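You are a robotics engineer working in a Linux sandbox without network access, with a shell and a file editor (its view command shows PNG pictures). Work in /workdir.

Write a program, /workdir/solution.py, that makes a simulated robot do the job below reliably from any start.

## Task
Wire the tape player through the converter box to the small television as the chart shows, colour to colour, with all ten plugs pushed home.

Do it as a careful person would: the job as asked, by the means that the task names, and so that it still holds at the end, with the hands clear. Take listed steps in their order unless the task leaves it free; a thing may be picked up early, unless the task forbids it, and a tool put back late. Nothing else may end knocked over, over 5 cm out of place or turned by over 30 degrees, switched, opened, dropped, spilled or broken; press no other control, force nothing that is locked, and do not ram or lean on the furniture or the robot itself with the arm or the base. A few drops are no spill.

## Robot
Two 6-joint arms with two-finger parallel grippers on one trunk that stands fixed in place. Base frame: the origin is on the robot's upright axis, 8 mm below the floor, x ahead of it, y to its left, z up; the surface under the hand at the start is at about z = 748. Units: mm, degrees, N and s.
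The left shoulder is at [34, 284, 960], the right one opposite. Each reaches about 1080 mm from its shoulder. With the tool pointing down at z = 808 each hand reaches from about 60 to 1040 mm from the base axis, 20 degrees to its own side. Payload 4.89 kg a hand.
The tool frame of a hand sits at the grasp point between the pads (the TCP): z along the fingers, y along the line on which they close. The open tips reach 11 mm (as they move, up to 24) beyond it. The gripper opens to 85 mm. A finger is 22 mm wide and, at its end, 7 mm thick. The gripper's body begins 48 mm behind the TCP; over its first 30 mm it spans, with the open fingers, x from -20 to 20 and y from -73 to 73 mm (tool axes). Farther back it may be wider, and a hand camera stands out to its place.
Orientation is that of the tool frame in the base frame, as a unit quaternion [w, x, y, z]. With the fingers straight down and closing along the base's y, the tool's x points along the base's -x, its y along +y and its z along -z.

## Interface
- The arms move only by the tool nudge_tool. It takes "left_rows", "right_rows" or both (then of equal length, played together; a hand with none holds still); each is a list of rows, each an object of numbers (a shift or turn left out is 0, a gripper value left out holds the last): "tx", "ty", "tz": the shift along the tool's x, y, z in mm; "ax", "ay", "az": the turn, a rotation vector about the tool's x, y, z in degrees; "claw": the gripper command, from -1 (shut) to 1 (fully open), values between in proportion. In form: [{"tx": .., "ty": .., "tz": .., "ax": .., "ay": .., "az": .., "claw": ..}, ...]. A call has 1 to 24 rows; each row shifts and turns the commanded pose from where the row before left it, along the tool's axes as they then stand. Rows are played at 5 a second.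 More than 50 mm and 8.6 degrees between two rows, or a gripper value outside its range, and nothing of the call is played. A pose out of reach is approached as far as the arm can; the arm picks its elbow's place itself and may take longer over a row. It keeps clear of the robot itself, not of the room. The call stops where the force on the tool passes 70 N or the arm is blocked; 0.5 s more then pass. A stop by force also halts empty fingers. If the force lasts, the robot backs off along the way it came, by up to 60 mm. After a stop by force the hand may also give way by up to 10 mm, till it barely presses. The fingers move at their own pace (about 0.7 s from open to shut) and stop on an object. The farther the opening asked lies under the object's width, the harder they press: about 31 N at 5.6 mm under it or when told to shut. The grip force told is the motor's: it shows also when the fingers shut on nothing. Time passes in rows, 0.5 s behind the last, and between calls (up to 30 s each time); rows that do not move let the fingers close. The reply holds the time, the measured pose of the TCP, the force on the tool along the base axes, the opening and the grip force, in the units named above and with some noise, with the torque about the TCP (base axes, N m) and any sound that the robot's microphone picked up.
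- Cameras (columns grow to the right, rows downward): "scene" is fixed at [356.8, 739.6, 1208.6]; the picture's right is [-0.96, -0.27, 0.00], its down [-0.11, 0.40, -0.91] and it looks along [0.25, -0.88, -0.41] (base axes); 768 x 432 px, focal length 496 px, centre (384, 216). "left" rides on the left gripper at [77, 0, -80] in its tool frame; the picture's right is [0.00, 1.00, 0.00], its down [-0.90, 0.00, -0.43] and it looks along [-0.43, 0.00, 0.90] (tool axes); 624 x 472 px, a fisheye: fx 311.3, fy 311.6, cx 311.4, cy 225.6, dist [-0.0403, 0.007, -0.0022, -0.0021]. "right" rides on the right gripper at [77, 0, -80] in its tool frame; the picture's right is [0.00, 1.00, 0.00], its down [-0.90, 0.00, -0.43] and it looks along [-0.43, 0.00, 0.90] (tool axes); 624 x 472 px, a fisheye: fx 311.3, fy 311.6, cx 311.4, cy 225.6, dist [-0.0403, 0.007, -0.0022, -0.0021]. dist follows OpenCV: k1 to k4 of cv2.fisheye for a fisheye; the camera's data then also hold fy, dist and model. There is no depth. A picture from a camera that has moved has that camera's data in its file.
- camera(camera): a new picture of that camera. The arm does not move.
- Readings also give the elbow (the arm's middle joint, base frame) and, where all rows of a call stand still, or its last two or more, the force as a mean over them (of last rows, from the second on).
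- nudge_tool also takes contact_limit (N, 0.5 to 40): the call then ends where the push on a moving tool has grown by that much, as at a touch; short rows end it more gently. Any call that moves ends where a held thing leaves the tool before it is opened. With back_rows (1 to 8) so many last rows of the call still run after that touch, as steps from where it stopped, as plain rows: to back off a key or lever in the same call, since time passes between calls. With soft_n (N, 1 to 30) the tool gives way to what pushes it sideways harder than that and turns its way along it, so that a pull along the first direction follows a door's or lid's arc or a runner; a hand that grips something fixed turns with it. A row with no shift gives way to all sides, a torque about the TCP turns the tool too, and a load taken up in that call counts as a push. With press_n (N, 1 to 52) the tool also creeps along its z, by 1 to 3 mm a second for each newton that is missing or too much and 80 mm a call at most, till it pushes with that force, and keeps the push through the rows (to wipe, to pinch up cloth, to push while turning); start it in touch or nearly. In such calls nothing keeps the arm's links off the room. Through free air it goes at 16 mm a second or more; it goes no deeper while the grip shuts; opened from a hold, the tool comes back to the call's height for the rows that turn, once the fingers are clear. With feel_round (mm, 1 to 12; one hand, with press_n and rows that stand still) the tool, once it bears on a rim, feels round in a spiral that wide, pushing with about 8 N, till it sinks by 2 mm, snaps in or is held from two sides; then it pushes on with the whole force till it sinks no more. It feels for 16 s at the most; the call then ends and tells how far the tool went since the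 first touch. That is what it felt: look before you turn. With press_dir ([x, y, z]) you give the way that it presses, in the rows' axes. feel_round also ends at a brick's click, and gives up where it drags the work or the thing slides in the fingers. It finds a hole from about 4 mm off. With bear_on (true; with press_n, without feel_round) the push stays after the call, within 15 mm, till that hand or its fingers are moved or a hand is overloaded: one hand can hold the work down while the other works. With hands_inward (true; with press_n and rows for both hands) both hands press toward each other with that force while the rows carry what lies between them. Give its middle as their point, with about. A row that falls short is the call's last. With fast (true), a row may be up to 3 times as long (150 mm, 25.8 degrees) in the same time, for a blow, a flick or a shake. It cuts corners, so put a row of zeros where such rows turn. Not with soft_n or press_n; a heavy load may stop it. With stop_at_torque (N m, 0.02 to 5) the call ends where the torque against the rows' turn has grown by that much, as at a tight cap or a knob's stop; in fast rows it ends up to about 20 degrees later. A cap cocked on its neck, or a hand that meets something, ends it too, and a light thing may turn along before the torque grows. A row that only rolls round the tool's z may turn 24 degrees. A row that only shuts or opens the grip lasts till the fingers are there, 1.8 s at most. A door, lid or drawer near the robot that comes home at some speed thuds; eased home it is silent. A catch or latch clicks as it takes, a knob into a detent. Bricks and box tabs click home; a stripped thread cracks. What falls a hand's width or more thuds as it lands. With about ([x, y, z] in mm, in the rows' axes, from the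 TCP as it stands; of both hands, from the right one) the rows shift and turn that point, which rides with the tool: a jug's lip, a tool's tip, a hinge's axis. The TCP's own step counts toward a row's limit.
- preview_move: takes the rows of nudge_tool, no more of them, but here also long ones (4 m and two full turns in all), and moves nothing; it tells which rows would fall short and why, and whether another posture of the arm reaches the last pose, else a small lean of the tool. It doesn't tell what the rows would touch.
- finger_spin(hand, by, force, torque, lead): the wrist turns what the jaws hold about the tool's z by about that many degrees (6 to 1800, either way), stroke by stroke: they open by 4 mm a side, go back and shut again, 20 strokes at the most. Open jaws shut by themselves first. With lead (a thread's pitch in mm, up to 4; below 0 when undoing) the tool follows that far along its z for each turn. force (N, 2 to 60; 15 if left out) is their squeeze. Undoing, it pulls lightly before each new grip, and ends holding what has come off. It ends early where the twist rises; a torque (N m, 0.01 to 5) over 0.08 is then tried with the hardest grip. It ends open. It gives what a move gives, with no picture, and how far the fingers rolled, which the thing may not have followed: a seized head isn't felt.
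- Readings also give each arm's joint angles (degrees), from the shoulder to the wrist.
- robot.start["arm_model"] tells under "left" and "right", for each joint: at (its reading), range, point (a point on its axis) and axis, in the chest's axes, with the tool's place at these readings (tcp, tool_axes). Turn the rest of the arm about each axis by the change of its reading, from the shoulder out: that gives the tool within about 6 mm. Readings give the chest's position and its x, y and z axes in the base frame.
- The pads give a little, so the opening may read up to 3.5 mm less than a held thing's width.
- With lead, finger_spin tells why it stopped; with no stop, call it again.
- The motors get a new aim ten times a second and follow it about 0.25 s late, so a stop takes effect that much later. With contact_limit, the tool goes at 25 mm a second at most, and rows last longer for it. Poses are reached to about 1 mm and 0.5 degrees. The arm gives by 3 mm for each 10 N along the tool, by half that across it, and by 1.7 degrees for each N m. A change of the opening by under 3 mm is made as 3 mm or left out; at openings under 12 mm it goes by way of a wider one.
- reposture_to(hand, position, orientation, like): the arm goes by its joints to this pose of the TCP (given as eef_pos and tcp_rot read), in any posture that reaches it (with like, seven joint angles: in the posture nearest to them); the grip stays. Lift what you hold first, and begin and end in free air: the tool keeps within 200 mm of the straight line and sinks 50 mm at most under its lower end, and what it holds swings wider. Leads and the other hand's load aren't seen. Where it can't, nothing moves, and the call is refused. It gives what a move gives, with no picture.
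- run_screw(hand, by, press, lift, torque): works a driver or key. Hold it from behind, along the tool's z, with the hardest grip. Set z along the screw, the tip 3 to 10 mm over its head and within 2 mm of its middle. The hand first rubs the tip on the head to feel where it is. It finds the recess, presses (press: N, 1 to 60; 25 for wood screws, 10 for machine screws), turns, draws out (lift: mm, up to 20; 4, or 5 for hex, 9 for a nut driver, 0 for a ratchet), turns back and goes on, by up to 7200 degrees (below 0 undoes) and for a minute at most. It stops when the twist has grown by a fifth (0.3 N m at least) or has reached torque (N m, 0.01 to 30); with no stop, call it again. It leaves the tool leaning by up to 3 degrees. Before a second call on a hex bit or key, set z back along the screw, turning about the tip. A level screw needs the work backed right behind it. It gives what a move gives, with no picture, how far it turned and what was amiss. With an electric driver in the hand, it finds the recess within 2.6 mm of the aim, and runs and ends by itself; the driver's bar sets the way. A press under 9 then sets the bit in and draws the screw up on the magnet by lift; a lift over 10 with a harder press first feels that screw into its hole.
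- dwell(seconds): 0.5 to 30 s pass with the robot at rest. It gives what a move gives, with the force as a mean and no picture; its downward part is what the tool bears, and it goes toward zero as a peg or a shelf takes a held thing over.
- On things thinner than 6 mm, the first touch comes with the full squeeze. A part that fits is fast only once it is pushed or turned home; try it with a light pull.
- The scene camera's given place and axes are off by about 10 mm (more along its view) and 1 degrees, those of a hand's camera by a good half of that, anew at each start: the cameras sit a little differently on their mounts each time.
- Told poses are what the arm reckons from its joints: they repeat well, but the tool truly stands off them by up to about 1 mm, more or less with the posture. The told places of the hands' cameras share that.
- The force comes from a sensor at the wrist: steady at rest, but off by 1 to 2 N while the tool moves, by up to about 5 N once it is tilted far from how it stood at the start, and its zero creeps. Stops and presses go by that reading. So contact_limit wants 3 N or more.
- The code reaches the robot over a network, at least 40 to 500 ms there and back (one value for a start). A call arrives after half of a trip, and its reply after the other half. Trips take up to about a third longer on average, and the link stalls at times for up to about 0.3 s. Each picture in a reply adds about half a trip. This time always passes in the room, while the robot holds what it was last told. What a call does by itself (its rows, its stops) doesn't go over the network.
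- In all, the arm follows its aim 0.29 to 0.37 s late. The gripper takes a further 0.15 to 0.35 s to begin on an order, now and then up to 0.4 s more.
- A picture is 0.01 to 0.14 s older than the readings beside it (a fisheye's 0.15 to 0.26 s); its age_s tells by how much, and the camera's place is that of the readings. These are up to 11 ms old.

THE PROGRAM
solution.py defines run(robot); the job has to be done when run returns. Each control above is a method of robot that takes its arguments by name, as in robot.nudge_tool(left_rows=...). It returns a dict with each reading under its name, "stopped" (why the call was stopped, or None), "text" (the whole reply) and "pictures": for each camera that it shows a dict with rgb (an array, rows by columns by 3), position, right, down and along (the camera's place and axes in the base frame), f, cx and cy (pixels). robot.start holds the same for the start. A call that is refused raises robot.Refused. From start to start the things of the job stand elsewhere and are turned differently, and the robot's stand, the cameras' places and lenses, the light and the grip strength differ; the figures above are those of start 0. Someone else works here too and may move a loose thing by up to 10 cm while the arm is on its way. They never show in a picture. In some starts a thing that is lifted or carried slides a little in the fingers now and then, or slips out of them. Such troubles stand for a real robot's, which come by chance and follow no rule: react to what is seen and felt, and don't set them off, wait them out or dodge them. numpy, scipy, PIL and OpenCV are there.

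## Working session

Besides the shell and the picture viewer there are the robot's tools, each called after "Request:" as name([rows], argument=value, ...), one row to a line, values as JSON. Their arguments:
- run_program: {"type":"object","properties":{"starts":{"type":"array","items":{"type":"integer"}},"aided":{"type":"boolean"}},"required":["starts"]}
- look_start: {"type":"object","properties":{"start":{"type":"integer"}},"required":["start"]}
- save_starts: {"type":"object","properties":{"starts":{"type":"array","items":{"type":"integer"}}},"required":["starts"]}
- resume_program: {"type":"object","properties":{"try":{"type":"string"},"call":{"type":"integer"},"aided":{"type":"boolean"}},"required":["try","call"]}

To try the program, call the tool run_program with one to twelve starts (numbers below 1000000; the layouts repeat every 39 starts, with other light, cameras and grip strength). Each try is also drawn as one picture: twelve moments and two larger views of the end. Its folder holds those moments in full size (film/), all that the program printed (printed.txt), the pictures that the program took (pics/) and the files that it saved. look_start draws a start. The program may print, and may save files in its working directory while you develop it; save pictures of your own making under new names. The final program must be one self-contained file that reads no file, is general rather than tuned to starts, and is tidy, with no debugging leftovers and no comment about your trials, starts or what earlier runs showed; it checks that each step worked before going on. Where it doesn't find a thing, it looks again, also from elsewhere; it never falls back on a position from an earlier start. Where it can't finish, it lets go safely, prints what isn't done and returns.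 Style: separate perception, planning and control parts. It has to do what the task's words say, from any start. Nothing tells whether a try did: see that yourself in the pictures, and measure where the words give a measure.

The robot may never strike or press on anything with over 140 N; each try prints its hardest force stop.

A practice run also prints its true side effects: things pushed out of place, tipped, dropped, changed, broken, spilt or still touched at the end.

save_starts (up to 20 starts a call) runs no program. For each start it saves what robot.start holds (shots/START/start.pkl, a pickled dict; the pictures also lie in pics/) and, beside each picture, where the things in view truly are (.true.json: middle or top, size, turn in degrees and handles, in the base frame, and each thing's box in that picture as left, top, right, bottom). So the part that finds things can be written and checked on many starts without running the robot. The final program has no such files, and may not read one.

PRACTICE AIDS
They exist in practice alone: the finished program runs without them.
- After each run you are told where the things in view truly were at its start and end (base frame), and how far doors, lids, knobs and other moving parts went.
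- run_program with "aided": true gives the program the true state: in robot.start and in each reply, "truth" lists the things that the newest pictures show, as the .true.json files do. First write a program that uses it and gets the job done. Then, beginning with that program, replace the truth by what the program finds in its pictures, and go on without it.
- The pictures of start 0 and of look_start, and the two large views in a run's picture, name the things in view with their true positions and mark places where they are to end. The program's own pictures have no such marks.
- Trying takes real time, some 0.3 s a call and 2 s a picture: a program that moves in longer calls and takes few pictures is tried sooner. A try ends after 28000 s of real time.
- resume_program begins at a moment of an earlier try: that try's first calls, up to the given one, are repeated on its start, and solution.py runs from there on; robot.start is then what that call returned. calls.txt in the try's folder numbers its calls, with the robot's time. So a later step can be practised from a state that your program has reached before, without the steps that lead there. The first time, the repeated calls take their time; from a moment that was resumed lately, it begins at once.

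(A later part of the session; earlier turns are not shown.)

```bash
cd /workdir && wc -l src/*.py && cat dev/x_jam.py && cat src/g_control.py
```

```text
  130 src/a_geometry.py
  142 src/b_things.py
   81 src/c_view.py
  189 src/d_devices.py
  225 src/e_leads.py
  268 src/f_planning.py
  198 src/g_control.py
  292 src/h_job.py
 1525 total
def run(robot):
    arm=Arm(robot,'left',Desk()); arm.attempt(rest=3)
    F=heading(yaw_of(-arm.tool.R[:,0])); inward=F[:,0]; calm=arm.force; p0=arm.tool; s=arm.aim; off=np.zeros(3)
    for i in range(40):
        f=(arm.force-calm)@F
        off+=[2.5 if -f[0]<8 else 1.2 if np.hypot(*f[1:])<3 else 0,*(0.25*f[1:])]
        arm.move(s.shifted(F@off)); f=(arm.force-calm)@F
        note(off.round(1),((arm.tool.p-p0.p)@F).round(1),twist(p0,arm.tool).round(1),f.round(1),(np.array(arm.reply['left_ft_torque'])@F).round(2),arm.reply.get('heard',''))
        if arm.snaps or (arm.tool.p-p0.p)@inward>24: break
# ====================================================================== control


class Trouble(Exception):
    """A step didn't work."""


def rows_along(start, way, step, swing=8.0):
    rows = []
    for goal in way:
        spin = twist(start, goal)
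        count = int(np.ceil(max(distance(start, goal) / step, np.linalg.norm(spin) / swing, 1e-6)))
        for i in range(count):
            shift = (goal.p - start.p) / count @ start.R @ turn(spin * i / count)
            rows.append(dict(zip(("tx", "ty", "tz", "ax", "ay", "az"), map(float, (*shift, *spin / count)))))
        start = goal
    return rows


class Arm:
    """One arm with its gripper and camera."""

    def __init__(self, robot, hand, desk):
        self.robot, self.hand, self.desk = robot, hand, desk
        self.reply = robot.start
        self.aim = self.tool        # the pose that the arm was last told to take
        self.mount = np.zeros(6)
        self.snaps = 0              # how many plugs have been heard going home

    @property
    def tool(self):
        w, x, y, z = self.reply[self.hand + "_tcp_rot"]
        return Pose(np.array(self.reply[self.hand + "_eef_pos"], float), Rotation.from_quat([x, y, z, w]).as_matrix())

    @property
    def force(self):
        return np.array(self.reply.get(self.hand + "_mean force", self.reply[self.hand + "_wrist_force"]))

    @property
    def opening(self):
        return self.reply[self.hand + "_grip_width"]

    def holds(self, width):
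        return abs(self.opening - width) < 2

    def reaches(self, *way):
        reply = self.robot.preview_move(**{self.hand + "_rows": rows_along(self.aim, way, 300, 45)})
        return not any("fall short" in name for name in reply)

    def attempt(self, *way, opening=None, step=40.0, rest=0, **options):
        """Moves through these poses, then stands for rest rows. Returns why it was stopped, or None."""
        rows = rows_along(self.aim, way, step) + [{"tx": 0.0} for _ in range(rest)]
        if opening is not None:
            rows[0]["claw"] = 2 * opening / FULL_OPENING - 1
        for first in range(0, len(rows), 24):
            self.reply = self.robot.nudge_tool(**{self.hand + "_rows": rows[first:first + 24]}, **options)
            self.snaps += "snap" in str(self.reply.get("heard"))
            if self.reply["stopped"]:
                break
        self.aim = (self.aim, *way)[-1]
        dev_moved(self)  #D
        astray = max(distance(self.aim, self.tool) / 3, np.linalg.norm(twist(self.aim, self.tool)) / 1.2)
        if self.reply["stopped"] or "press_n" in options or (rest and astray > 1 + np.linalg.norm(self.force) / 6):
            self.aim = self.tool
        return self.reply["stopped"]

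    def move(self, *way, **options):
        stopped = self.attempt(*way, **options)
        if stopped:
            raise Trouble(stopped)

    def travel(self, goal, **options):
        self.move(*route(self.desk, self.aim, goal, max(self.opening, options.get("opening", 0))), **options)

    def place(self, goal, **options):
        """Moves to goal and makes up for what the arm falls short by."""
        self.move(goal, rest=1, **options)
        for tolerance in (0.3, 0.4, 1.0):
            if distance(goal, self.tool) > tolerance:
                self.move(goal.shifted(self.aim.p - self.tool.p), rest=1, **options)
        if distance(goal, self.tool) > 3:
            raise Trouble(f"the {self.hand} arm doesn't get to its place")

    def grip(self, opening):
        self.attempt(opening=opening, rest=2)

    def park(self):
        if np.linalg.norm(self.aim.p - PARKED[self.hand].p) > 20:
            self.travel(PARKED[self.hand])

    def look(self):
        picture = self.robot.camera(camera=self.hand)["pictures"][self.hand]
        axes = Rotation.from_matrix(np.transpose([picture["right"], picture["down"], picture["along"]]))
        told = Pose(np.array(picture["position"], float), axes.as_matrix())
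        return View(np.ascontiguousarray(picture["rgb"]), told, told.moved(*self.mount), self.tool, self.opening,
                    np.array([picture["f"], picture["fy"]]), np.array([picture["cx"], picture["cy"]]),
                    np.array(picture["dist"]))

    def look_from(self, tool):
        self.travel(feasible(self.hand, self.desk, tool), opening=FULL_OPENING, rest=2)
        return self.look()

    def tints_from(self, tools):
        return [tints_of(self.look_from(tool), self.desk) for tool in tools]


def take(arm, grasp, width):
    """Comes down around a thing and grips it."""
    above = drawn_back(grasp.tool, 60)
    arm.travel(above, opening=grasp.opening if grasp.entry is None else 0, rest=2)
    arm.look()  #D
    if grasp.entry is None:
        arm.place(drawn_back(grasp.tool, 20), step=15)
    else:
        over = drawn_back(grasp.tool, 16)
        arm.move(above.shifted(grasp.entry))
        arm.move(over.shifted(grasp.entry), over, contact_limit=8)
        arm.grip(grasp.opening)
    arm.attempt(grasp.tool.shifted(arm.aim.p - arm.tool.p), contact_limit=8)
    arm.grip(0)
    arm.look()  #D
    note('gripped', arm.opening, grasp.tool.local(arm.tool.p))  #D
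    if not arm.holds(width):
        raise Trouble(f"the fingers shut to {arm.opening:.0f} mm instead of {width:.0f} mm")


def first_in_reach(arm, grasps):
    return next((g for g in grasps[:60:6] if arm.reaches(drawn_back(g.tool, 60), g.tool)), None)


def let_go(arm):
    """Opens the fingers a little and draws them up from between the leads."""
    if arm.opening < 30:
        arm.grip(min(arm.opening + 14, 33))
    if arm.tool.p[2] < arm.desk.table + 110:
        arm.attempt(drawn_back(arm.aim, arm.desk.table + 120 - arm.aim.p[2]), step=20)


def carry(arm, held, *way):
    """Takes the plug through these poses of the tool, and stops if anything holds it back."""
    arm.move(*way, contact_limit=7, rest=2)
    if not arm.holds(held.kind.width):
        raise Trouble("the plug has slipped out of the fingers")


def push(arm, touch, inward, kind, from_behind=False):
    """Pushes a plug straight at its socket in small steps, and eases off again.

    touch is the tool's pose with the plug's tip at the socket's mouth. Returns how far beyond it the
    tool got, and "home", "firm" (it met the force limit), "rim" (it met something hard at once),
    "yielding" (the device or the grip gives way) or "missed" (it met nothing).
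    """
    start, calm, snaps = arm.aim, arm.force, arm.snaps
    outcome, ahead, force, onset = None, 0.0, 0.0, None
    while outcome is None:
        ahead += 2.5 if force < 8 else 1.5
        arm.move(start.shifted(ahead * inward))
        depth, force = (arm.tool.p - touch.p) @ inward, (calm - arm.force) @ inward
        note('   cmd', ahead, ((arm.tool.p - touch.p) @ heading(yaw_of(inward))).round(1), ((arm.force - calm) @ heading(yaw_of(inward))).round(1), arm.reply.get('heard', ''))  #D
        if arm.snaps > snaps:
            outcome = "home"
        elif not from_behind and onset is not None and force > 13 and depth < onset + 0.7:
            outcome = "rim"
        elif force > (48 if from_behind else 36) or ahead > 60:
            outcome = "firm"
        elif depth > kind.home + 5:
            outcome = "missed" if onset is None else "yielding"
        elif onset is None and force > 4:
            onset = depth
    if outcome == "home":
        arm.move(arm.aim.shifted(2.5 * inward))
        force = (calm - arm.force) @ inward
        note('   end', (arm.tool.p - touch.p) @ inward, force)  #D
    arm.move(arm.aim.shifted(-0.25 * max(force, 0) * inward))
    return depth, outcome


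@contextmanager
def bearing_down(arm, tools):
    """Keeps a device in place with the first of these poses that the arm reaches, if there is one."""
    ways = ([tool.moved(z=-110).shifted(30 * UP), tool.shifted(15 * UP), tool.shifted(-16 * UP)] for tool in tools[:40])
    way = next((way for way in ways if arm.reaches(*way)), None)
    if way is None:
        note('no brace', len(tools))  #D
        yield
        return
    try:
        arm.move(*way[:2], opening=0, rest=1)
        if not arm.attempt(way[2], step=3, contact_limit=4):
            raise Trouble("the device isn't where it was seen")
        arm.attempt(rest=14, press_n=42, press_dir=list(-UP @ arm.aim.R), bear_on=True)
        note('braced', way[1].R[:, 2], arm.tool.p - way[1].p, arm.force)  #D
        yield
    finally:
        arm.attempt(arm.aim.shifted(35 * UP), step=10, rest=1)
        arm.attempt(way[0], PARKED[arm.hand], rest=1)
```

```bash
cd /workdir && cat src/h_job.py
```

```text
# ====================================================================== the job

POKES = ((0, 0), (0, 1.5), (0, -1.5), (1.4, 0.7), (-1.4, 0.7), (1.4, -0.7), (-1.4, -0.7), (0, 3), (0, -3))


class Wiring:
    def __init__(self, robot):
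        self.filled = set()     # the sockets that have a plug in them
        self.home = set()       # those of them whose plug is pushed home
        self.tried = []         # loose plugs, as they lay each time that a hand went for them
        self.arms = {hand: Arm(robot, hand, Desk(filled=self.filled)) for hand in HANDS}

    def take_arm(self, hand):
        """This hand's arm, with the other one out of its way."""
        self.arms[OTHER[hand]].park()
        return self.arms[hand]

    # ------------------------------------------------------------------ finding things

    def survey(self):
        for arm in self.arms.values():
            arm.move(PARKED[arm.hand], opening=FULL_OPENING)
        self.measure_desk(self.take_arm("right"))
        self.find_device(self.arms["right"], TELEVISION, self.arms["right"].desk.faces[CONVERTER].moved(y=-350))
        self.measure_desk(self.take_arm("left"))

    def measure_desk(self, arm):
        for x, y in ((590, 30), (560, 200), (560, -140), (680, 30)):
            arm.move(Pose(np.array([x, y, 950.0]), tool_axes(0, 28)), rest=2)
            views = [arm.look()]
            faces = rough_faces(views[0])
            if CONVERTER in faces:
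                arm.desk.faces.update(faces)
                result = calibrate(views + [arm.look_from(tool) for tool in calibration_poses(arm.desk)])
                if result:
                    arm.mount, desk = result
                    arm.desk = Desk(arm.desk.faces | desk.faces, desk.white, self.filled)
                    note('desk', arm.hand, arm.mount, arm.desk.faces[CONVERTER].p, arm.desk.faces[CONVERTER].yaw)  #D
                    return
        raise Trouble("the converter and the player weren't found")

    def find_device(self, arm, device, guess):
        for y in (0, -120, 120):
            near = guess.moved(y=y)
            view = arm.look_from(viewpoint(near.at([0, 20, 35]), 340, near.yaw, 45))
            quality, face = search_face(view, device, near, 125)
            note('find', device.name, round(quality, 2), face.p, round(face.yaw, 1))  #D
            if quality > 0.55:
                return self.record(device, face)
        raise Trouble(f"the {device.name} wasn't found")

    def record(self, device, face):
        for arm in self.arms.values():
            arm.desk.faces[device] = face

    def find_mouth(self, arm, socket):
        """The exact place of a socket as it stands now; None if its plug hides it."""
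        device = socket.device
        for _ in range(2):
            views = [arm.look_from(tool) for tool in socket_poses(arm.desk.mouth(socket))]
            quality, face = 1.0, arm.desk.faces[device]
            if device.loose:
                quality, face = refine_face(views, device, face)
            mouth = pinpoint(views, face.moved(y=socket.y), socket)
            note('mouth', round(quality, 2), mouth and arm.desk.mouth(socket).local(mouth.p), round(face.yaw - arm.desk.faces[device].yaw, 1))  #D
            if quality > 0.4 and (mouth or socket in self.filled):
                if device.loose:
                    self.record(device, face)
                return mouth
            if device.loose:
                self.find_device(arm, device, arm.desk.faces[device])
        raise Trouble("the socket can't be seen")

    def tries_at(self, plug):
        return sum(other.colour == plug.colour and same_place(plug, other) for other in self.tried)

    def find_plugs(self, lead, sockets):
        """Looks over the table, from the lead's own sockets outward, until it has seen the loose plugs."""
        arm = self.take_arm("left" if lead[0].device is PLAYER else "right")
        desk, plugs = arm.desk, []
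        middle = np.mean([desk.faces[CONVERTER].local(desk.mouth(socket).p)[1] for socket in lead])
        anchors = [desk.mouth(socket) for socket in lead if socket not in sockets]
        for y in middle + np.array([0, -170, 170, -340, 340]):
            tints = arm.tints_from([overview_pose(desk, y)])
            below = tints[0].view.pose.shifted([40, 0, 0]).raised_to(desk.table + PLUG_HEIGHT / 2).p
            seen = loose_plugs(tints, desk, lead[0].colour, {s.kind for s in sockets}, below, (220, 300))
            plugs = distinct(plugs + [replace(plug, score=plug.score - 0.04 * self.tries_at(plug)) for plug in seen
                                      if all(distance(plug.pose, anchor) < LEAD_LENGTH for anchor in anchors)])
            if sum(plug.score > 0.86 for plug in plugs) >= len(sockets):
                break
        note('overview', round(y - middle), [dev_plug(p) for p in plugs])  #D
        return plugs

    def examine(self, arm, guess):
        """Looks at a plug from close by. Returns it, its cord and the clutter around it."""
        tints = arm.tints_from(plug_poses(guess))
        found = loose_plugs(tints, arm.desk, guess.colour, [guess.kind], guess.pose.p, (70, 70), [guess])
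        note('close', [dev_plug(p) for p in found])  #D
        plug = max(found, key=lambda p: p.score - distance(p.pose, guess.pose) / 300, default=None)
        self.tried.append(plug or guess)
        if plug is None:
            raise Trouble("the plug isn't where it was seen")
        cord = trace_cord(tints, plug, arm.desk.table, 150)
        return plug, cord, clutter_around(tints, plug, cord, arm.desk.table)

    # ------------------------------------------------------------------ a loose plug

    def connect(self, lead, sockets):
        """Puts one more plug of a lead into its socket, or else moves it to where it can be gripped."""
        choice = choose_end(self.arms["left"].desk, self.find_plugs(lead, sockets), sockets)
        if choice is None:
            raise Trouble("no loose plug was found")
        plug, socket = choice
        arm = self.take_arm(choose_hand({hand: arm.desk for hand, arm in self.arms.items()}, plug, socket))
        note('=====', socket, arm.hand)  #D
        mouth = self.find_mouth(arm, socket)
        plug, cord, clutter = self.examine(arm, plug)
        grasp = first_in_reach(arm, plan_grasp(arm.hand, arm.desk, plug, socket, clutter))
        dev_save('pick', plug=plug, cord=cord, clutter=clutter.astype(np.float32), grasp=grasp)  #D
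        note('grasp', dev_grasp(grasp), 'cord', len(cord), 'tries', self.tries_at(plug))  #D
        patience = 40 + 15 * sum(other.colour == plug.colour for other in self.tried)
        try:
            if grasp and (grasp.snags < patience) == (self.tries_at(plug) % 2 == 1):
                take(arm, grasp, plug.kind.width)
                self.deliver(arm, as_held(plug, arm.tool), socket, mouth)
            else:
                self.haul(arm, plug, socket, cord, clutter)
        finally:
            let_go(arm)

    def haul(self, arm, plug, socket, cord, clutter):
        """Drags a plug by its cord to a free place."""
        grasp = first_in_reach(arm, plan_cord_grasp(arm.hand, arm.desk, cord, clutter))
        if grasp is None:
            raise Trouble("the lead can't be gripped where it lies")
        goal = plan_haul(arm.hand, arm.desk, plug, socket, grasp.tool, clutter)
        note('HAUL', dev_grasp(grasp), plug.pose.local(grasp.tool.at([0, 0, 24])), 'by', goal.p - grasp.tool.p, twist(grasp.tool, goal))  #D
        take(arm, grasp, CORD)
        lifted = grasp.tool.shifted(10 * UP)
        arm.attempt(lifted, lifted.shifted(-20 * plug.pose.levelled().R[:, 0]), goal.shifted(10 * UP), contact_limit=6)
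        arm.attempt(arm.aim.shifted(-7 * UP), contact_limit=6)
        arm.look()  #D

    def deliver(self, arm, held, socket, mouth):
        """Takes a gripped plug into its socket. If that fails, it is laid back where it was."""
        origin, lifted = arm.aim, drawn_back(arm.aim, 25)
        high = lifted.shifted(UP * (arm.desk.table + CARRY_HEIGHT - lifted.at(held.pose.p)[2]))
        try:
            carry(arm, held, lifted, high)
            for pokes in (POKES[:3], POKES):
                self.insert(arm, self.inspect(arm, held, mouth), socket, mouth, pokes)
                if socket in self.filled:
                    return
            raise Trouble("the plug doesn't find its socket")
        except Trouble:
            if socket not in self.filled and arm.opening > 2:
                arm.attempt(arm.aim.raised_to(high.p[2]), high, lifted, origin.shifted(3 * UP), contact_limit=7)
                arm.attempt(arm.aim.raised_to(origin.p[2] + 2), contact_limit=5)
            raise

    def inspect(self, arm, held, mouth):
        """Looks at how the plug sits between the fingers."""
        tints = []
        for x, y in ((-125, 8), (-110, -8)):
            tool = Pose(mouth.at([x, y, CARRY_HEIGHT - SOCKET_HEIGHT + FINGER_TIP]), tool_axes(mouth.yaw, 0))
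            carry(arm, held, *route(arm.desk, arm.aim, tool, 50))
            tints.append(tints_of(arm.look(), arm.desk))
        seen = held_plug(tints, held)
        note('held', round(seen.score, 2), 'nose', (held.pose.local(seen.pose.at([held.kind.nose, 0, 0])) - [held.kind.nose, 0, 0]).round(1), dev_held(arm, held))  #D
        dev_save('held', held=held, seen=seen)  #D
        if seen.score < 0.7:
            raise Trouble("the fingers don't hold the plug as they should")
        return seen

    def insert(self, arm, held, socket, mouth, pokes):
        """Tries the held plug at these offsets (y, z) from the socket's mouth until it goes in."""
        inward, ready = mouth.R[:, 0], tool_at(mouth, held, -20)
        carry(arm, held, ready.shifted(20 * UP - 10 * inward), ready)
        with self.steadied(arm, socket, ready) if socket.device is TELEVISION else nullcontext():
            for y, z in pokes:
                touch = tool_at(mouth.moved(y=y, z=z), held, 0)
                arm.place(touch.shifted(-5 * inward), step=15)
                self.filled.add(socket)
                depth, outcome = push(arm, touch, inward, held.kind)
                arm.look()  #D
                note('push', y, z, outcome, round(depth, 1), dev_held(arm, held))  #D
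                if outcome == "home":
                    self.home.add(socket)
                if outcome not in ("rim", "missed"):
                    return arm.grip(held.kind.width + 6)
                arm.move(touch.shifted((min(depth, 0) - 6) * inward), step=10)
                self.filled.remove(socket)
                if outcome == "missed":
                    break
                held = held.moved(x=-depth)
            arm.move(ready, step=10)

    def steadied(self, arm, socket, tool):
        """Has the other hand hold the socket's device while this one pushes on from the given pose."""
        helper = self.arms[OTHER[arm.hand]]
        stroke = [tool, tool.shifted(30 * arm.desk.mouth(socket).R[:, 0])]
        return bearing_down(helper, plan_brace(helper.hand, helper.desk, socket, stroke))

    # ------------------------------------------------------------------ a plug in its socket

    def confirm(self, socket):
        """Looks at a filled socket, and pushes its plug again if it isn't known and seen to be home."""
        arm = self.take_arm(nearer_hand(self.arms["left"].desk, socket))
        empty = self.find_mouth(arm, socket) is not None
        expected = arm.desk.plug_in(socket)
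        seen = seated_plug(arm.tints_from(check_poses(arm.desk.mouth(socket))), expected)
        offset = expected.pose.local(seen.pose.p)
        present = seen.score > 0.6 and np.hypot(*offset[1:]) < 5
        note('confirm', socket, 'empty', empty, round(seen.score, 2), offset.round(1), dev_plug(expected))  #D
        if present and offset[0] > -3.5 and socket in self.home:
            return
        self.home.discard(socket)
        outcome = "missed" if empty and not present else self.press_home(arm, socket)
        if outcome == "missed":
            self.filled.remove(socket)
        if outcome != "home":
            raise Trouble(f"the {socket} isn't home")
        self.home.add(socket)

    def press_home(self, arm, socket):
        """Pushes against the back of a plug's body, where the fingers can't slide."""
        mouth, kind = arm.desk.mouth(socket), socket.kind
        inward = mouth.R[:, 0]
        touch = max((pusher_at(mouth, kind, usual_tilt(socket) + extra, 0) for extra in (0, 6, 12)),
                    key=lambda tool: min(spare_reach(arm.hand, tool), 30))
        behind = touch.shifted(-2 * inward)
        try:
            arm.travel(drawn_back(behind, 40), opening=kind.width + 10, rest=2)
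            arm.move(behind, contact_limit=8)
            arm.place(behind)
            with self.steadied(arm, socket, behind) if socket.device.loose else nullcontext():
                arm.grip(kind.width - 5)
                depth, outcome = push(arm, touch, inward, kind, from_behind=True)
                arm.look()  #D
                note('push behind', outcome, round(depth, 1), arm.opening, dev_plug(arm.desk.plug_in(socket)))  #D
                arm.move(arm.aim.shifted(-4 * inward))
                arm.grip(kind.width + 6)
        finally:
            let_go(arm)
        return "home" if outcome == "firm" and depth > kind.home - 2 else outcome

    # ------------------------------------------------------------------ all of them

    def wire(self, lead):
        for _ in range(8):
            sockets = [socket for socket in lead if socket not in self.home]
            begun = [socket for socket in sockets if socket in self.filled]
            with reported(f"{lead[0].colour} lead"):
                if begun:
                    self.confirm(begun[0])
                elif sockets:
                    self.connect(lead, sockets)

    def wire_all(self):
        for _ in range(2):
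            for lead in LEADS:
                self.wire(lead)
            for socket in sorted(self.filled, key=lambda s: -self.arms["left"].desk.mouth(s).p[1]):
                with reported("Check"):
                    self.confirm(socket)
            if self.home.issuperset(SOCKETS):
                return


@contextmanager
def reported(step):
    """Prints what went wrong in a step and lets the job go on."""
    try:
        yield
    except Trouble as trouble:
        print(f"{step}: {trouble}")


def run(robot):
    wiring = Wiring(robot)
    dev_start(wiring)  #D
    try:
        wiring.survey()
        wiring.wire_all()
    except (Trouble, robot.Refused) as trouble:
        print(f"Stopped: {trouble}")
    for arm in wiring.arms.values():
        with reported("Parking"):
            arm.park()
    dev_end(wiring)  #D
    missing = [str(socket) for socket in SOCKETS if socket not in wiring.home]
    print("Not done: " + ", ".join(missing) if missing else "All ten plugs are home.")
```

Request:
resume_program(try="009_start19", call=367, aided=true)

```text
start 19: the program ran to its end; ended at 606 s after 19 calls; force stops 0; side effects: tv yellow lead b is still touched; picture: runs/010_start19/film.png
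truly, at the start (base frame, mm): white audio lead middle [641.0, 239.0, 737.0]; white audio plug middle [722.0, 345.0, 740.0], turned -62.0 degrees; white audio plug middle [774.0, 248.0, 740.0], turned -62.0 degrees; yellow video lead middle [613.0, 180.0, 738.0]; yellow video plug middle [689.0, 290.0, 740.0], turned -58.0 degrees; yellow video plug middle [747.0, 197.0, 740.0], turned -59.0 degrees; red audio lead middle [685.0, 40.0, 738.0]; red audio plug middle [794.0, 117.0, 740.0], turned -79.0 degrees; red audio plug middle [816.0, 8.0, 740.0], turned -80.0 degrees; black picture lead middle [682.0, -31.0, 737.0]; black picture plug middle [770.0, 67.0, 740.0], turned -67.0 degrees; black picture plug middle [813.0, -34.0, 740.0], turned -67.0 degrees; grey power lead middle [630.0, -115.0, 738.0]; grey power plug middle [758.0, -98.0, 740.0], turned -110.0 degrees; grey power plug middle [729.0, -205.0, 740.0], turned -107.0 degrees; small television middle [959.0, -246.0, 833.0], turned -91.0 degrees
truly, at the end (base frame, mm): white audio lead middle [641.0, 239.0, 737.0]; white audio plug middle [722.0, 345.0, 740.0], turned -62.0 degrees; white audio plug middle [774.0, 248.0, 740.0], turned -62.0 degrees; yellow video lead middle [672.0, 138.0, 745.0]; yellow video plug middle [691.0, 293.0, 740.0], turned -46.0 degrees; yellow video plug middle [841.0, 72.0, 775.0], turned -85.0 degrees; red audio lead middle [726.0, 157.0, 756.0]; red audio plug middle [828.0, 251.0, 776.0], turned -85.0 degrees; red audio plug middle [835.0, 152.0, 776.0], turned -85.0 degrees; black picture lead middle [750.0, -97.0, 754.0]; black picture plug middle [844.0, 17.0, 776.0], turned -85.0 degrees; black picture plug middle [875.0, -193.0, 776.0], turned -92.0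 degrees; grey power lead middle [746.0, -94.0, 753.0]; grey power plug middle [848.0, -33.0, 775.0], turned -86.0 degrees; grey power plug middle [877.0, -144.0, 776.0], turned -91.0 degrees; wiring chart middle [1140.0, 35.0, 841.0], turned -91.0 degrees
```

```bash
cd /workdir && cat src/a_geometry.py src/b_things.py src/f_planning.py
```

```text
"""Wires the tape player through the converter box to the television.

Parts: geometry, the things of the job, perception, planning, control, and the job itself.
Lengths are in mm, angles in degrees, forces in N.
"""
import itertools
from contextlib import contextmanager, nullcontext
from dataclasses import dataclass, field, replace
from functools import cached_property, lru_cache

import cv2
import numpy as np
from scipy.optimize import least_squares, minimize
from scipy.spatial.transform import Rotation

# ====================================================================== geometry

HANDS = ("left", "right")
OTHER = {"left": "right", "right": "left"}
UP = np.array([0.0, 0.0, 1.0])


def unit(v):
    return v / np.linalg.norm(v, axis=-1, keepdims=True)


def ramp(value, zero, one):
    return np.clip((value - zero) / (one - zero), 0, 1)


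def grid(*axes):
    return np.stack(np.meshgrid(*axes, indexing="ij"), -1).astype(float)


def cloud(*axes):
    return grid(*axes).reshape(-1, len(axes))


def turn(vector):
    """Rotation matrix of a rotation vector."""
    return Rotation.from_rotvec(vector, degrees=True).as_matrix()


def rotvec(matrix):
    return Rotation.from_matrix(matrix).as_rotvec(degrees=True)


def heading(yaw, pitch=0.0, roll=0.0):
    """Axes whose x points along yaw, is raised by pitch, and is rolled about itself."""
    return Rotation.from_euler("ZYX", [yaw, -pitch, roll], degrees=True).as_matrix()


def yaw_of(v):
    return float(np.degrees(np.arctan2(v[1], v[0])))


def wrap(angle):
    return (angle + 180.0) % 360.0 - 180.0


def tool_axes(yaw, tilt, roll=0.0):
    """Fingers down and leaning forward by tilt along yaw, with the camera behind them."""
    return heading(yaw, 0.0, roll) @ heading(0.0, tilt) @ np.diag([-1.0, 1.0, -1.0])


@dataclass(frozen=True, eq=False)
class Pose:
    p: np.ndarray
    R: np.ndarray

    def __matmul__(self, other):
        return Pose(self.at(other.p), self.R @ other.R)

    def inv(self):
        return Pose(-self.p @ self.R, self.R.T)

    def at(self, local):
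        return np.asarray(local, float) @ self.R.T + self.p

    def local(self, points):
        return (np.asarray(points, float) - self.p) @ self.R

    def shifted(self, by):
        """Moved along the base's axes."""
        return Pose(self.p + by, self.R)

    def moved(self, x=0.0, y=0.0, z=0.0, ax=0.0, ay=0.0, az=0.0):
        """Moved along, and turned about, its own axes."""
        return self @ Pose(np.array([x, y, z], float), turn([ax, ay, az]))

    def raised_to(self, z):
        return self.shifted(UP * (z - self.p[2]))

    def levelled(self):
        return Pose(self.p, heading(self.yaw))

    @property
    def yaw(self):
        return yaw_of(self.R[:, 0])

    @property
    def pitch(self):
        return float(np.degrees(np.arcsin(self.R[2, 0])))


def distance(a, b):
    return np.linalg.norm(a.p - b.p)


def twist(a, b):
    """The rotation vector that turns pose a into pose b, in a's axes."""
    return rotvec(a.R.T @ b.R)


def between(a, b, share):
    return Pose(a.p + share * (b.p - a.p), a.R @ turn(share * twist(a, b)))


def lookup(image, pixels):
    """The image's values at any array of pixel positions; zero outside it."""
    flat = np.asarray(pixels, np.float32).reshape(-1, 2)
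    rows = np.pad(flat, ((0, 256 - len(flat) % 256), (0, 0))).reshape(-1, 256, 2)
    values = cv2.remap(image, rows, None, cv2.INTER_LINEAR).reshape(-1, *image.shape[2:])
    return values[:len(flat)].reshape(np.shape(pixels)[:-1] + image.shape[2:])


def blur(image, sigma):
    return cv2.GaussianBlur(image.astype(np.float32), (0, 0), sigma)


# ====================================================================== the things of the job

SOCKET_HEIGHT = 42.0    # over the table
PLUG_HEIGHT = 12.0
CORD = 4.0              # thickness
LEAD_LENGTH = 480.0     # from plug to plug
BOOT = 10.0             # length of the sleeve between a plug's body and its cord
FINGER_TIP = 24.0       # how far nearly shut fingers reach beyond the TCP
FINGER_WIDTH = 22.0
FINGER_THICKNESS = 7.0
FULL_OPENING = 85.0


def cone(x0, x1, d0, d1=None):
    angle = np.radians(np.arange(0, 360, 30))
    return np.concatenate([np.c_[np.full(12, x), d / 2 * np.cos(angle), d / 2 * np.sin(angle)]
                           for x, d in ((x0, d0), (x1, d1 or d0))])


def brick(x0, x1, width, height, bevel=0.0):
    corners = cloud([x0, x1], [-width / 2, width / 2], [-height / 2, height / 2])
    inward = bevel * np.sign(corners.mean(0) - corners)
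    return np.unique(np.concatenate([corners + inward * across for across in 1 - np.eye(3)]), axis=0)


@dataclass(frozen=True, eq=False)
class Kind:
    """A kind of plug. Its frame sits in the middle of its body, with x toward its nose."""
    name: str
    width: float
    rear: float     # from the middle to the body's rear end
    nose: float     # from the middle to the tip
    home: float     # how deep the tip is in the socket when the plug is home
    body: np.ndarray
    metal: tuple

    @property
    def flat(self):
        return self.width > PLUG_HEIGHT

    @property
    def tail(self):
        return self.rear + BOOT

    @cached_property
    def parts(self):
        """Corners of its convex parts, with a stub of cord."""
        return (self.body, *self.metal, cone(-self.tail, -self.rear, 6.0, 8.5),
                cone(-self.tail - 8, -self.tail, CORD))


PHONO = Kind("phono", 12, 12, 30, 13.5, cone(-12, 12, 12.3), (cone(12, 17, 8), cone(17, 29, 3.2)))
BARREL = Kind("barrel", 12, 12, 26, 9.3, cone(-12, 12, 12.3), (cone(12, 17, 8), cone(17, 25.5, 4.8)))
HDMI = Kind("hdmi", 21, 14, 23, 9.0, brick(-14, 14, 21, 12, 1.2), (brick(14, 23, 14, 4.5, 0.5),))
USB = Kind("usb", 17, 14, 23, 9.0, brick(-14, 14, 17, 12, 1.2), (brick(14, 23, 12, 4.5, 0.5),))


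@dataclass(frozen=True, eq=False)
class Device:
    """Its frame sits on the face at the sockets' height, with x into the device and y to the left."""
    name: str
    low: tuple      # opposite corners of its case
    high: tuple
    marks: tuple    # lettering and labels on the face: y from, y to, z from, z to, brightness
    loose: bool


PLAYER = Device("player", (0, -80, -42), (240, 280, 48), (
    (86, 154, -12, 28, 0.9), (25, 56, 13.5, 21, 0.6), (-13, 13, 13.5, 21, 0.6),
    (-55, -24, 13.5, 21, 0.6), (-26, 27, -28, -20, 0.45)), True)
CONVERTER = Device("converter", (0, -168, -42), (110, 62, 28), (), False)
TELEVISION = Device("television", (0, -143, -42), (56, 143, 156), (
    (-106, -25, 22.5, 73, 0.8), (83, 117.5, 14.5, 21, 0.6), (33, 67.5, 14.5, 21, 0.6),
    (33, 117.5, -28, -19.5, 0.45)), True)


@dataclass(frozen=True, eq=False)
class Socket:
    device: Device
    y: float
    colour: str     # of the lead that belongs in it
    kind: Kind

    def __str__(self):
        return f"{self.colour} plug in the {self.device.name}"


# The chart: each lead with its left and its right socket, in the order in which they are wired.
LEADS = (
    (Socket(PLAYER, -40, "red", PHONO), Socket(CONVERTER, 40, "red", PHONO)),
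    (Socket(CONVERTER, -95, "black", HDMI), Socket(TELEVISION, 50, "black", HDMI)),
    (Socket(CONVERTER, -145, "grey", BARREL), Socket(TELEVISION, 100, "grey", USB)),
    (Socket(PLAYER, 40, "yellow", PHONO), Socket(CONVERTER, -40, "yellow", PHONO)),
    (Socket(PLAYER, 0, "white", PHONO), Socket(CONVERTER, 0, "white", PHONO)),
)
SOCKETS = tuple(itertools.chain(*LEADS))


@dataclass(frozen=True, eq=False)
class Plug:
    colour: str
    kind: Kind
    pose: Pose
    score: float = 0.0

    @property
    def parts(self):
        return [self.pose.at(part) for part in self.kind.parts]

    def moved(self, *step, **named):
        return replace(self, pose=self.pose.moved(*step, **named))


@dataclass
class Desk:
    """The work place as one hand's camera has measured it."""
    faces: dict = field(default_factory=dict)
    white: np.ndarray = None                    # the colour that this camera gives to the white sockets
    filled: set = field(default_factory=set)    # the sockets that have a plug in them

    @property
    def table(self):
        return self.faces[CONVERTER].p[2] - SOCKET_HEIGHT

    def mouth(self, socket):
        return self.faces[socket.device].moved(y=socket.y)

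    def plug_in(self, socket):
        """The socket's plug as it sits when it is home."""
        return Plug(socket.colour, socket.kind, self.mouth(socket).moved(x=socket.kind.home - socket.kind.nose))

    def room(self, points):
        """How far each point is from the nearest device or plug in a socket."""
        gaps = []
        for device, face in self.faces.items():
            q = face.local(points)
            plugs = [((s.kind.home - s.kind.nose - s.kind.tail, s.y - s.kind.width / 2, -PLUG_HEIGHT / 2),
                      (0, s.y + s.kind.width / 2, PLUG_HEIGHT / 2)) for s in self.filled if s.device is device]
            gaps += [np.linalg.norm(q - np.clip(q, *box), axis=-1) for box in [(device.low, device.high), *plugs]]
        return np.min(gaps, axis=0)


# ====================================================================== planning

CAMERA = np.array([77.0, 0.0, -80.0])       # in the tool's frame
SHOULDER = {"left": np.array([60.0, 420.0, 960.0]), "right": np.array([60.0, -420.0, 960.0])}
FULL_STRETCH = 806.0
PARKED = {"left": Pose(np.array([430.0, 500.0, 1060.0]), tool_axes(0, 0)),
          "right": Pose(np.array([430.0, -470.0, 1060.0]), tool_axes(0, 0))}
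CARRY_HEIGHT = 72.0     # over the table: above the cords that leave the sockets


def spare_reach(hand, tool):
    """How much farther the arm could stretch with the tool here."""
    wrist = tool.at([0, 0, -242]) - SHOULDER[hand]
    side = -134.0 if hand == "left" else 127.0
    bearing = yaw_of(wrist) - np.degrees(np.arcsin(side / max(np.hypot(*wrist[:2]), 150)))
    across = heading(bearing)[:, 1]
    return FULL_STRETCH - np.linalg.norm(wrist - side * across - 100 * unit(np.cross(tool.R[:, 2], across)))


def hand_balls(tool, opening):
    """Centres and radii of balls that enclose the gripper, its camera and the wrist."""
    half = opening / 2
    balls = [(0, 0, -92, 45), (0, 0, -140, 45), (0, 0, -190, 48), (0, 0, -242, 65), (83, 0, -93, 27)]
    for side in (-1, 1):
        balls += [(0, side * (half + 2), 14, 12), (0, side * (half + 7), -8, 15),
                  (0, side * (half / 2 + 25), -35, 22), (0, side * 45, -62, 24)]
    balls = np.array(balls, float)
    return tool.at(balls[:, :3]), balls[:, 3]


def clearance(desk, tool, opening):
    """How far the hand stays from the devices, and its camera from the table."""
    centres, radii = hand_balls(tool, opening)
    return min(np.min(desk.room(centres) - radii), tool.at(CAMERA)[2] - desk.table - 25)


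def route(desk, start, goal, opening):
    """A way to goal that swings back toward the robot as far as the devices make it."""
    needed = min(clearance(desk, start, opening), clearance(desk, goal, opening), 12) - 1
    for back in range(0, 200, 25):
        way = [between(start, goal, share).shifted([-back, 0, 0]) for share in (0.2, 0.8) if back] + [goal]
        if all(clearance(desk, between(a, b, share), opening) >= needed
               for a, b in zip([start] + way, way) for share in np.linspace(0.1, 1, 10)):
            break
    return way


def feasible(hand, desk, tool):
    """A pose for looking near this one that the open hand can reach and that touches nothing."""
    for _ in range(60):
        if spare_reach(hand, tool) < 10:
            tool = tool.shifted(10 * unit((SHOULDER[hand] - tool.p) * (1, 1, 0)))
        elif clearance(desk, tool, FULL_OPENING) < 12:
            tool = tool.shifted([-6, 0, 2])
    return tool


def viewpoint(target, distance, yaw, tilt, roll=0.0):
    """The tool's pose from which the camera sees a target clear of the fingers."""
    axes = tool_axes(yaw, tilt, roll)
    return Pose(target - axes @ (CAMERA + distance * turn([0, -20, 0])[:, 2]), axes)


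def calibration_poses(desk):
    middle = desk.faces[CONVERTER].at([0, 85, 0])
    return [viewpoint(middle + (0, y, 0), *rest) for y, *rest in (
        (0, 230, 0, 10), (0, 230, 35, 25), (0, 210, 0, 40, 25), (-90, 170, 0, 40),
        (90, 170, 0, 40), (0, 210, 0, 40, -25), (0, 230, -35, 25))]


def socket_poses(mouth):
    return [viewpoint(mouth.p, 180, mouth.yaw, 38).moved(y=side) for side in (45, -45)]


def overview_pose(desk, y):
    face = desk.faces[CONVERTER]
    return Pose(face.at([-135, y, 200]), tool_axes(face.yaw, 0))


def plug_poses(plug):
    """Poses from which the camera looks down on a plug from all sides."""
    return [Pose(plug.pose.p + (x, y, 105), tool_axes(0, 0)) for x, y in ((60, 90), (90, 0), (60, -90), (-15, 0))]


def check_poses(mouth):
    """Poses from which the camera sees a plug in its socket against the table."""
    return [Pose(mouth.at([0, y, 130]), tool_axes(mouth.yaw, 0)) for y in (50, -50)]


def usual_tilt(socket):
    """The hand leans back farther at the television, to leave room for the hand that steadies it."""
    return 30.0 if socket.device is TELEVISION else 14.0


def tool_at(mouth, held, depth):
    """The tool's pose that puts the tip of the held plug this deep into a socket."""
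    return mouth.moved(x=depth - held.kind.nose) @ held.pose.inv()


def pusher_at(mouth, kind, tilt, depth):
    """The tool's pose with the fingers' front corners against the back of a plug that is this deep in."""
    axes = tool_axes(mouth.yaw, tilt)
    return Pose(mouth.at([depth - kind.nose - kind.rear, 0, -2]) - axes @ (-FINGER_WIDTH / 2, 0, FINGER_TIP), axes)


def fingers_at(place, tilt, lowest):
    """The tool's pose with the finger tips around a level place and their lowest corner at this height."""
    axes = tool_axes(place.yaw, tilt)
    tips = place.raised_to(lowest + FINGER_WIDTH / 2 * abs(np.sin(np.radians(tilt)))).p
    return Pose(tips - FINGER_TIP * axes[:, 2], axes)


def as_held(plug, tool):
    """The plug in the tool's frame once the fingers have shut on it and lined it up."""
    pose = tool.inv() @ Pose(plug.pose.p, heading(plug.pose.yaw, plug.pose.pitch))
    return replace(plug, pose=Pose(pose.p * (1, 0, 1), pose.R))


@dataclass(frozen=True, eq=False)
class Grasp:
    tool: Pose
    opening: float
    snags: int                  # how much clutter the fingers would come down on or around
    cost: float
    entry: np.ndarray = None    # where beside the plug they come down, to sweep cords off it


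def snags(points, tool, opening):
    """Which points the fingers meet or enclose as they come down along their length."""
    q = tool.local(points)
    return ((abs(q[:, 0]) < FINGER_WIDTH / 2 + 1.5) & (q[:, 2] < FINGER_TIP)
            & (abs(q[:, 1]) < opening / 2 + FINGER_THICKNESS + 0.5))


def drawn_back(tool, rise):
    """The tool drawn back along its fingers until it is this much higher."""
    return tool.moved(z=rise / tool.R[2, 2])


def sweep_entry(desk, raised, tool):
    """The offset at which shut fingers get past raised cords best, and what they meet there."""
    offsets = [length * heading(yaw)[:, 0] for length in (12, 20, 30, 40) for yaw in range(0, 360, 30)]
    counts = [snags(raised, tool.shifted(offset), 8).sum() for offset in offsets]
    for i in np.argsort(counts, kind="stable"):
        if all(clearance(desk, drawn_back(tool, rise).shifted(offsets[i]), 0) > 0 for rise in (15, 35)):
            return offsets[i], counts[i]
    return None, len(raised)


def approaches(hand, desk, tool, width, clutter):
    """The ways in which the fingers can come down around a thing of this width."""
    if spare_reach(hand, tool) < 0 or min(clearance(desk, drawn_back(tool, r), width + 8) for r in (0, 20, 40)) < 0:
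        return
    clutter = clutter[np.linalg.norm(tool.local(clutter)[:, :2], axis=1) < 60]
    high = clutter[:, 2] > tool.at([FINGER_WIDTH / 2, 0, FINGER_TIP])[2] + 13
    for slack, shift in ((16, 0), (10, 0), (6, 0), (10, 3), (10, -3)):
        opening, at = width + slack, tool.moved(y=shift)
        entry, met = None, snags(clutter[high], at, opening).sum()
        if met > 3:
            entry, met = sweep_entry(desk, clutter[high], at)
        met += snags(clutter[~high], at, opening).sum()
        yield Grasp(at, opening, met, met - slack / 3 + abs(shift) + 8 * (entry is not None), entry)


def plan_grasp(hand, desk, plug, socket, clutter):
    """Grasps of a plug with which this hand can also push it into the socket, the best first."""
    options = []
    for extra, along, rise in itertools.product((0, -6, 6, -12, 12, 18), (-1, -5, 3), (1.0, 4.0)):
        tilt = np.clip(usual_tilt(socket) + plug.pose.pitch + extra, 0, 36)
        lowest = max(plug.pose.p[2] - PLUG_HEIGHT / 2 - 2, desk.table + rise)
        tool = fingers_at(plug.pose.levelled().moved(x=along), tilt, lowest)
        seated = tool_at(desk.mouth(socket), as_held(plug, tool), plug.kind.home)
        if spare_reach(hand, seated) < 6 or clearance(desk, seated, plug.kind.width) < -2:
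            continue
        overlap = plug.pose.p[2] + 4.5 * plug.kind.flat - lowest
        bearing = overlap / np.tan(np.radians(max(tilt - plug.pose.pitch, 8)))
        cost = abs(extra) / 2 + abs(along + 1) + 3 * rise + 2 * max(14 - bearing, 0)
        options += [replace(g, cost=g.cost + cost) for g in approaches(hand, desk, tool, plug.kind.width, clutter)]
    return sorted(options, key=lambda grasp: grasp.cost)


def plan_cord_grasp(hand, desk, cord, clutter):
    """Grasps of a cord near its plug, the best first."""
    options = []
    for i, flip, tilt in itertools.product(range(3, len(cord) - 2, 2), (0, 180), (3, 15, 27)):
        place = Pose(cord[i], heading(yaw_of(cord[i - 2] - cord[i + 2]) + flip))
        if abs(place.yaw) < 110:
            tool = fingers_at(place, tilt, max(place.p[2] - 8, desk.table))
            options += [replace(g, cost=g.cost + i + tilt / 4) for g in approaches(hand, desk, tool, CORD, clutter)]
    return sorted(options, key=lambda grasp: grasp.cost)


def plan_haul(hand, desk, plug, socket, tool, clutter):
    """Where a tool that holds the plug's cord should go for the plug to lie free and face its socket."""
    mouth = desk.mouth(socket)

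    def cost(place):
        goal = place @ plug.pose.levelled().inv() @ tool
        crowd = np.all(abs(place.local(clutter)[:, :2]) < (30, 22), axis=1).sum()
        hindrance = (max(15 - spare_reach(hand, goal), 0) + max(15 - clearance(desk, goal, CORD), 0)
                     + max(-230 - mouth.local(goal.p)[0], 0) + max(35 - distance(place, plug.pose), 0))
        detour = distance(place, plug.pose) + distance(place, mouth) + abs(wrap(place.yaw - mouth.yaw))
        return crowd / 4 + 10 * hindrance + detour / 10

    places = [mouth.moved(x, y, az=yaw).raised_to(plug.pose.p[2])
              for x, y, yaw in cloud([-100, -130, -160], np.arange(-200, 201, 20), [-60, -30, 0, 30, 60])]
    return min(places, key=cost) @ plug.pose.levelled().inv() @ tool


def choose_hand(desks, plug, socket):
    """The hand that best reaches both the plug and the socket; a loose device's own side comes first."""
    def merit(hand):
        grasps = plan_grasp(hand, desks[hand], plug, socket, np.zeros((0, 3)))
        at_plug = spare_reach(hand, fingers_at(plug.pose.levelled(), 10, desks[hand].table))
        if not grasps:
            return at_plug - 1000
        seated = tool_at(desks[hand].mouth(socket), as_held(plug, grasps[0].tool), 0)
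        own_side = socket.device is (PLAYER if hand == "left" else TELEVISION)
        return min(at_plug, spare_reach(hand, seated)) + 500 * own_side

    return max(HANDS, key=merit)


def nearer_hand(desk, socket):
    if socket.device.loose:
        return "left" if socket.device is PLAYER else "right"
    return "left" if desk.mouth(socket).p[1] > 0 else "right"


def choose_end(desk, plugs, sockets):
    """Which plug of a lead goes into which socket next, or None if none of the plugs will do.

    The left plug takes the left socket, so that the cord doesn't cross itself. The end that
    moves away from the other goes first, so that the cord doesn't come to lie on the other plug.
    """
    def likely(plug, socket):
        return plug.score - distance(plug.pose, desk.mouth(socket)) / 3000

    pairs = [(a, b) for a, b in itertools.permutations(plugs, 2)
             if [a.kind, b.kind] == [s.kind for s in sockets] and min(a.score, b.score) > 0.7
             and distance(a.pose, b.pose) < LEAD_LENGTH and (a.kind is not b.kind or a.pose.p[1] > b.pose.p[1])]
    if pairs:
        pair = max(pairs, key=lambda pair: sum(map(likely, pair, sockets)) - distance(*(p.pose for p in pair)) / 2000)
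        end = max((0, 1), key=lambda i: (1 - 2 * i) * (desk.mouth(sockets[i]).p - pair[1 - i].pose.p)[1])
        return pair[end], sockets[end]
    singles = [(plug, socket) for plug in plugs for socket in sockets if plug.kind is socket.kind]
    return max(singles, key=lambda single: likely(*single), default=None)


def plan_brace(hand, desk, socket, other_tools):
    """Poses in which the shut fingers of this hand bear down on the socket's device, the best first."""
    device, face = socket.device, desk.faces[socket.device]
    others, other_radii = map(np.concatenate, zip(*(hand_balls(tool, 30) for tool in other_tools)))
    side = 1 if hand == "left" else -1
    options = []
    for y, tilt, swing, spin in itertools.product(np.linspace(device.low[1] + 12, device.high[1] - 12, 24),
                                                  (25, 40, 52, 62, 72), (-40, -25, -12, 0), (-140, -100)):
        spot = face.at([30, y, device.high[2]])
        axes = tool_axes(yaw_of(spot - SHOULDER[hand]) + side * swing, tilt) @ turn([0, 0, side * spin])
        tool = Pose(spot + 9 * UP - FINGER_TIP * axes[:, 2], axes)
        centres, radii = hand_balls(tool, 0)
        gap = np.min(np.linalg.norm(centres[:, None] - others, axis=-1) - radii[:, None] - other_radii)
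        spare = spare_reach(hand, tool)
        if spare > -10 and gap > 15:
            options.append((abs(y - socket.y) + tilt / 3 - min(gap, 50) - 2 * min(spare, 20), tool))
    return [tool for _, tool in sorted(options, key=lambda option: option[0])]
```

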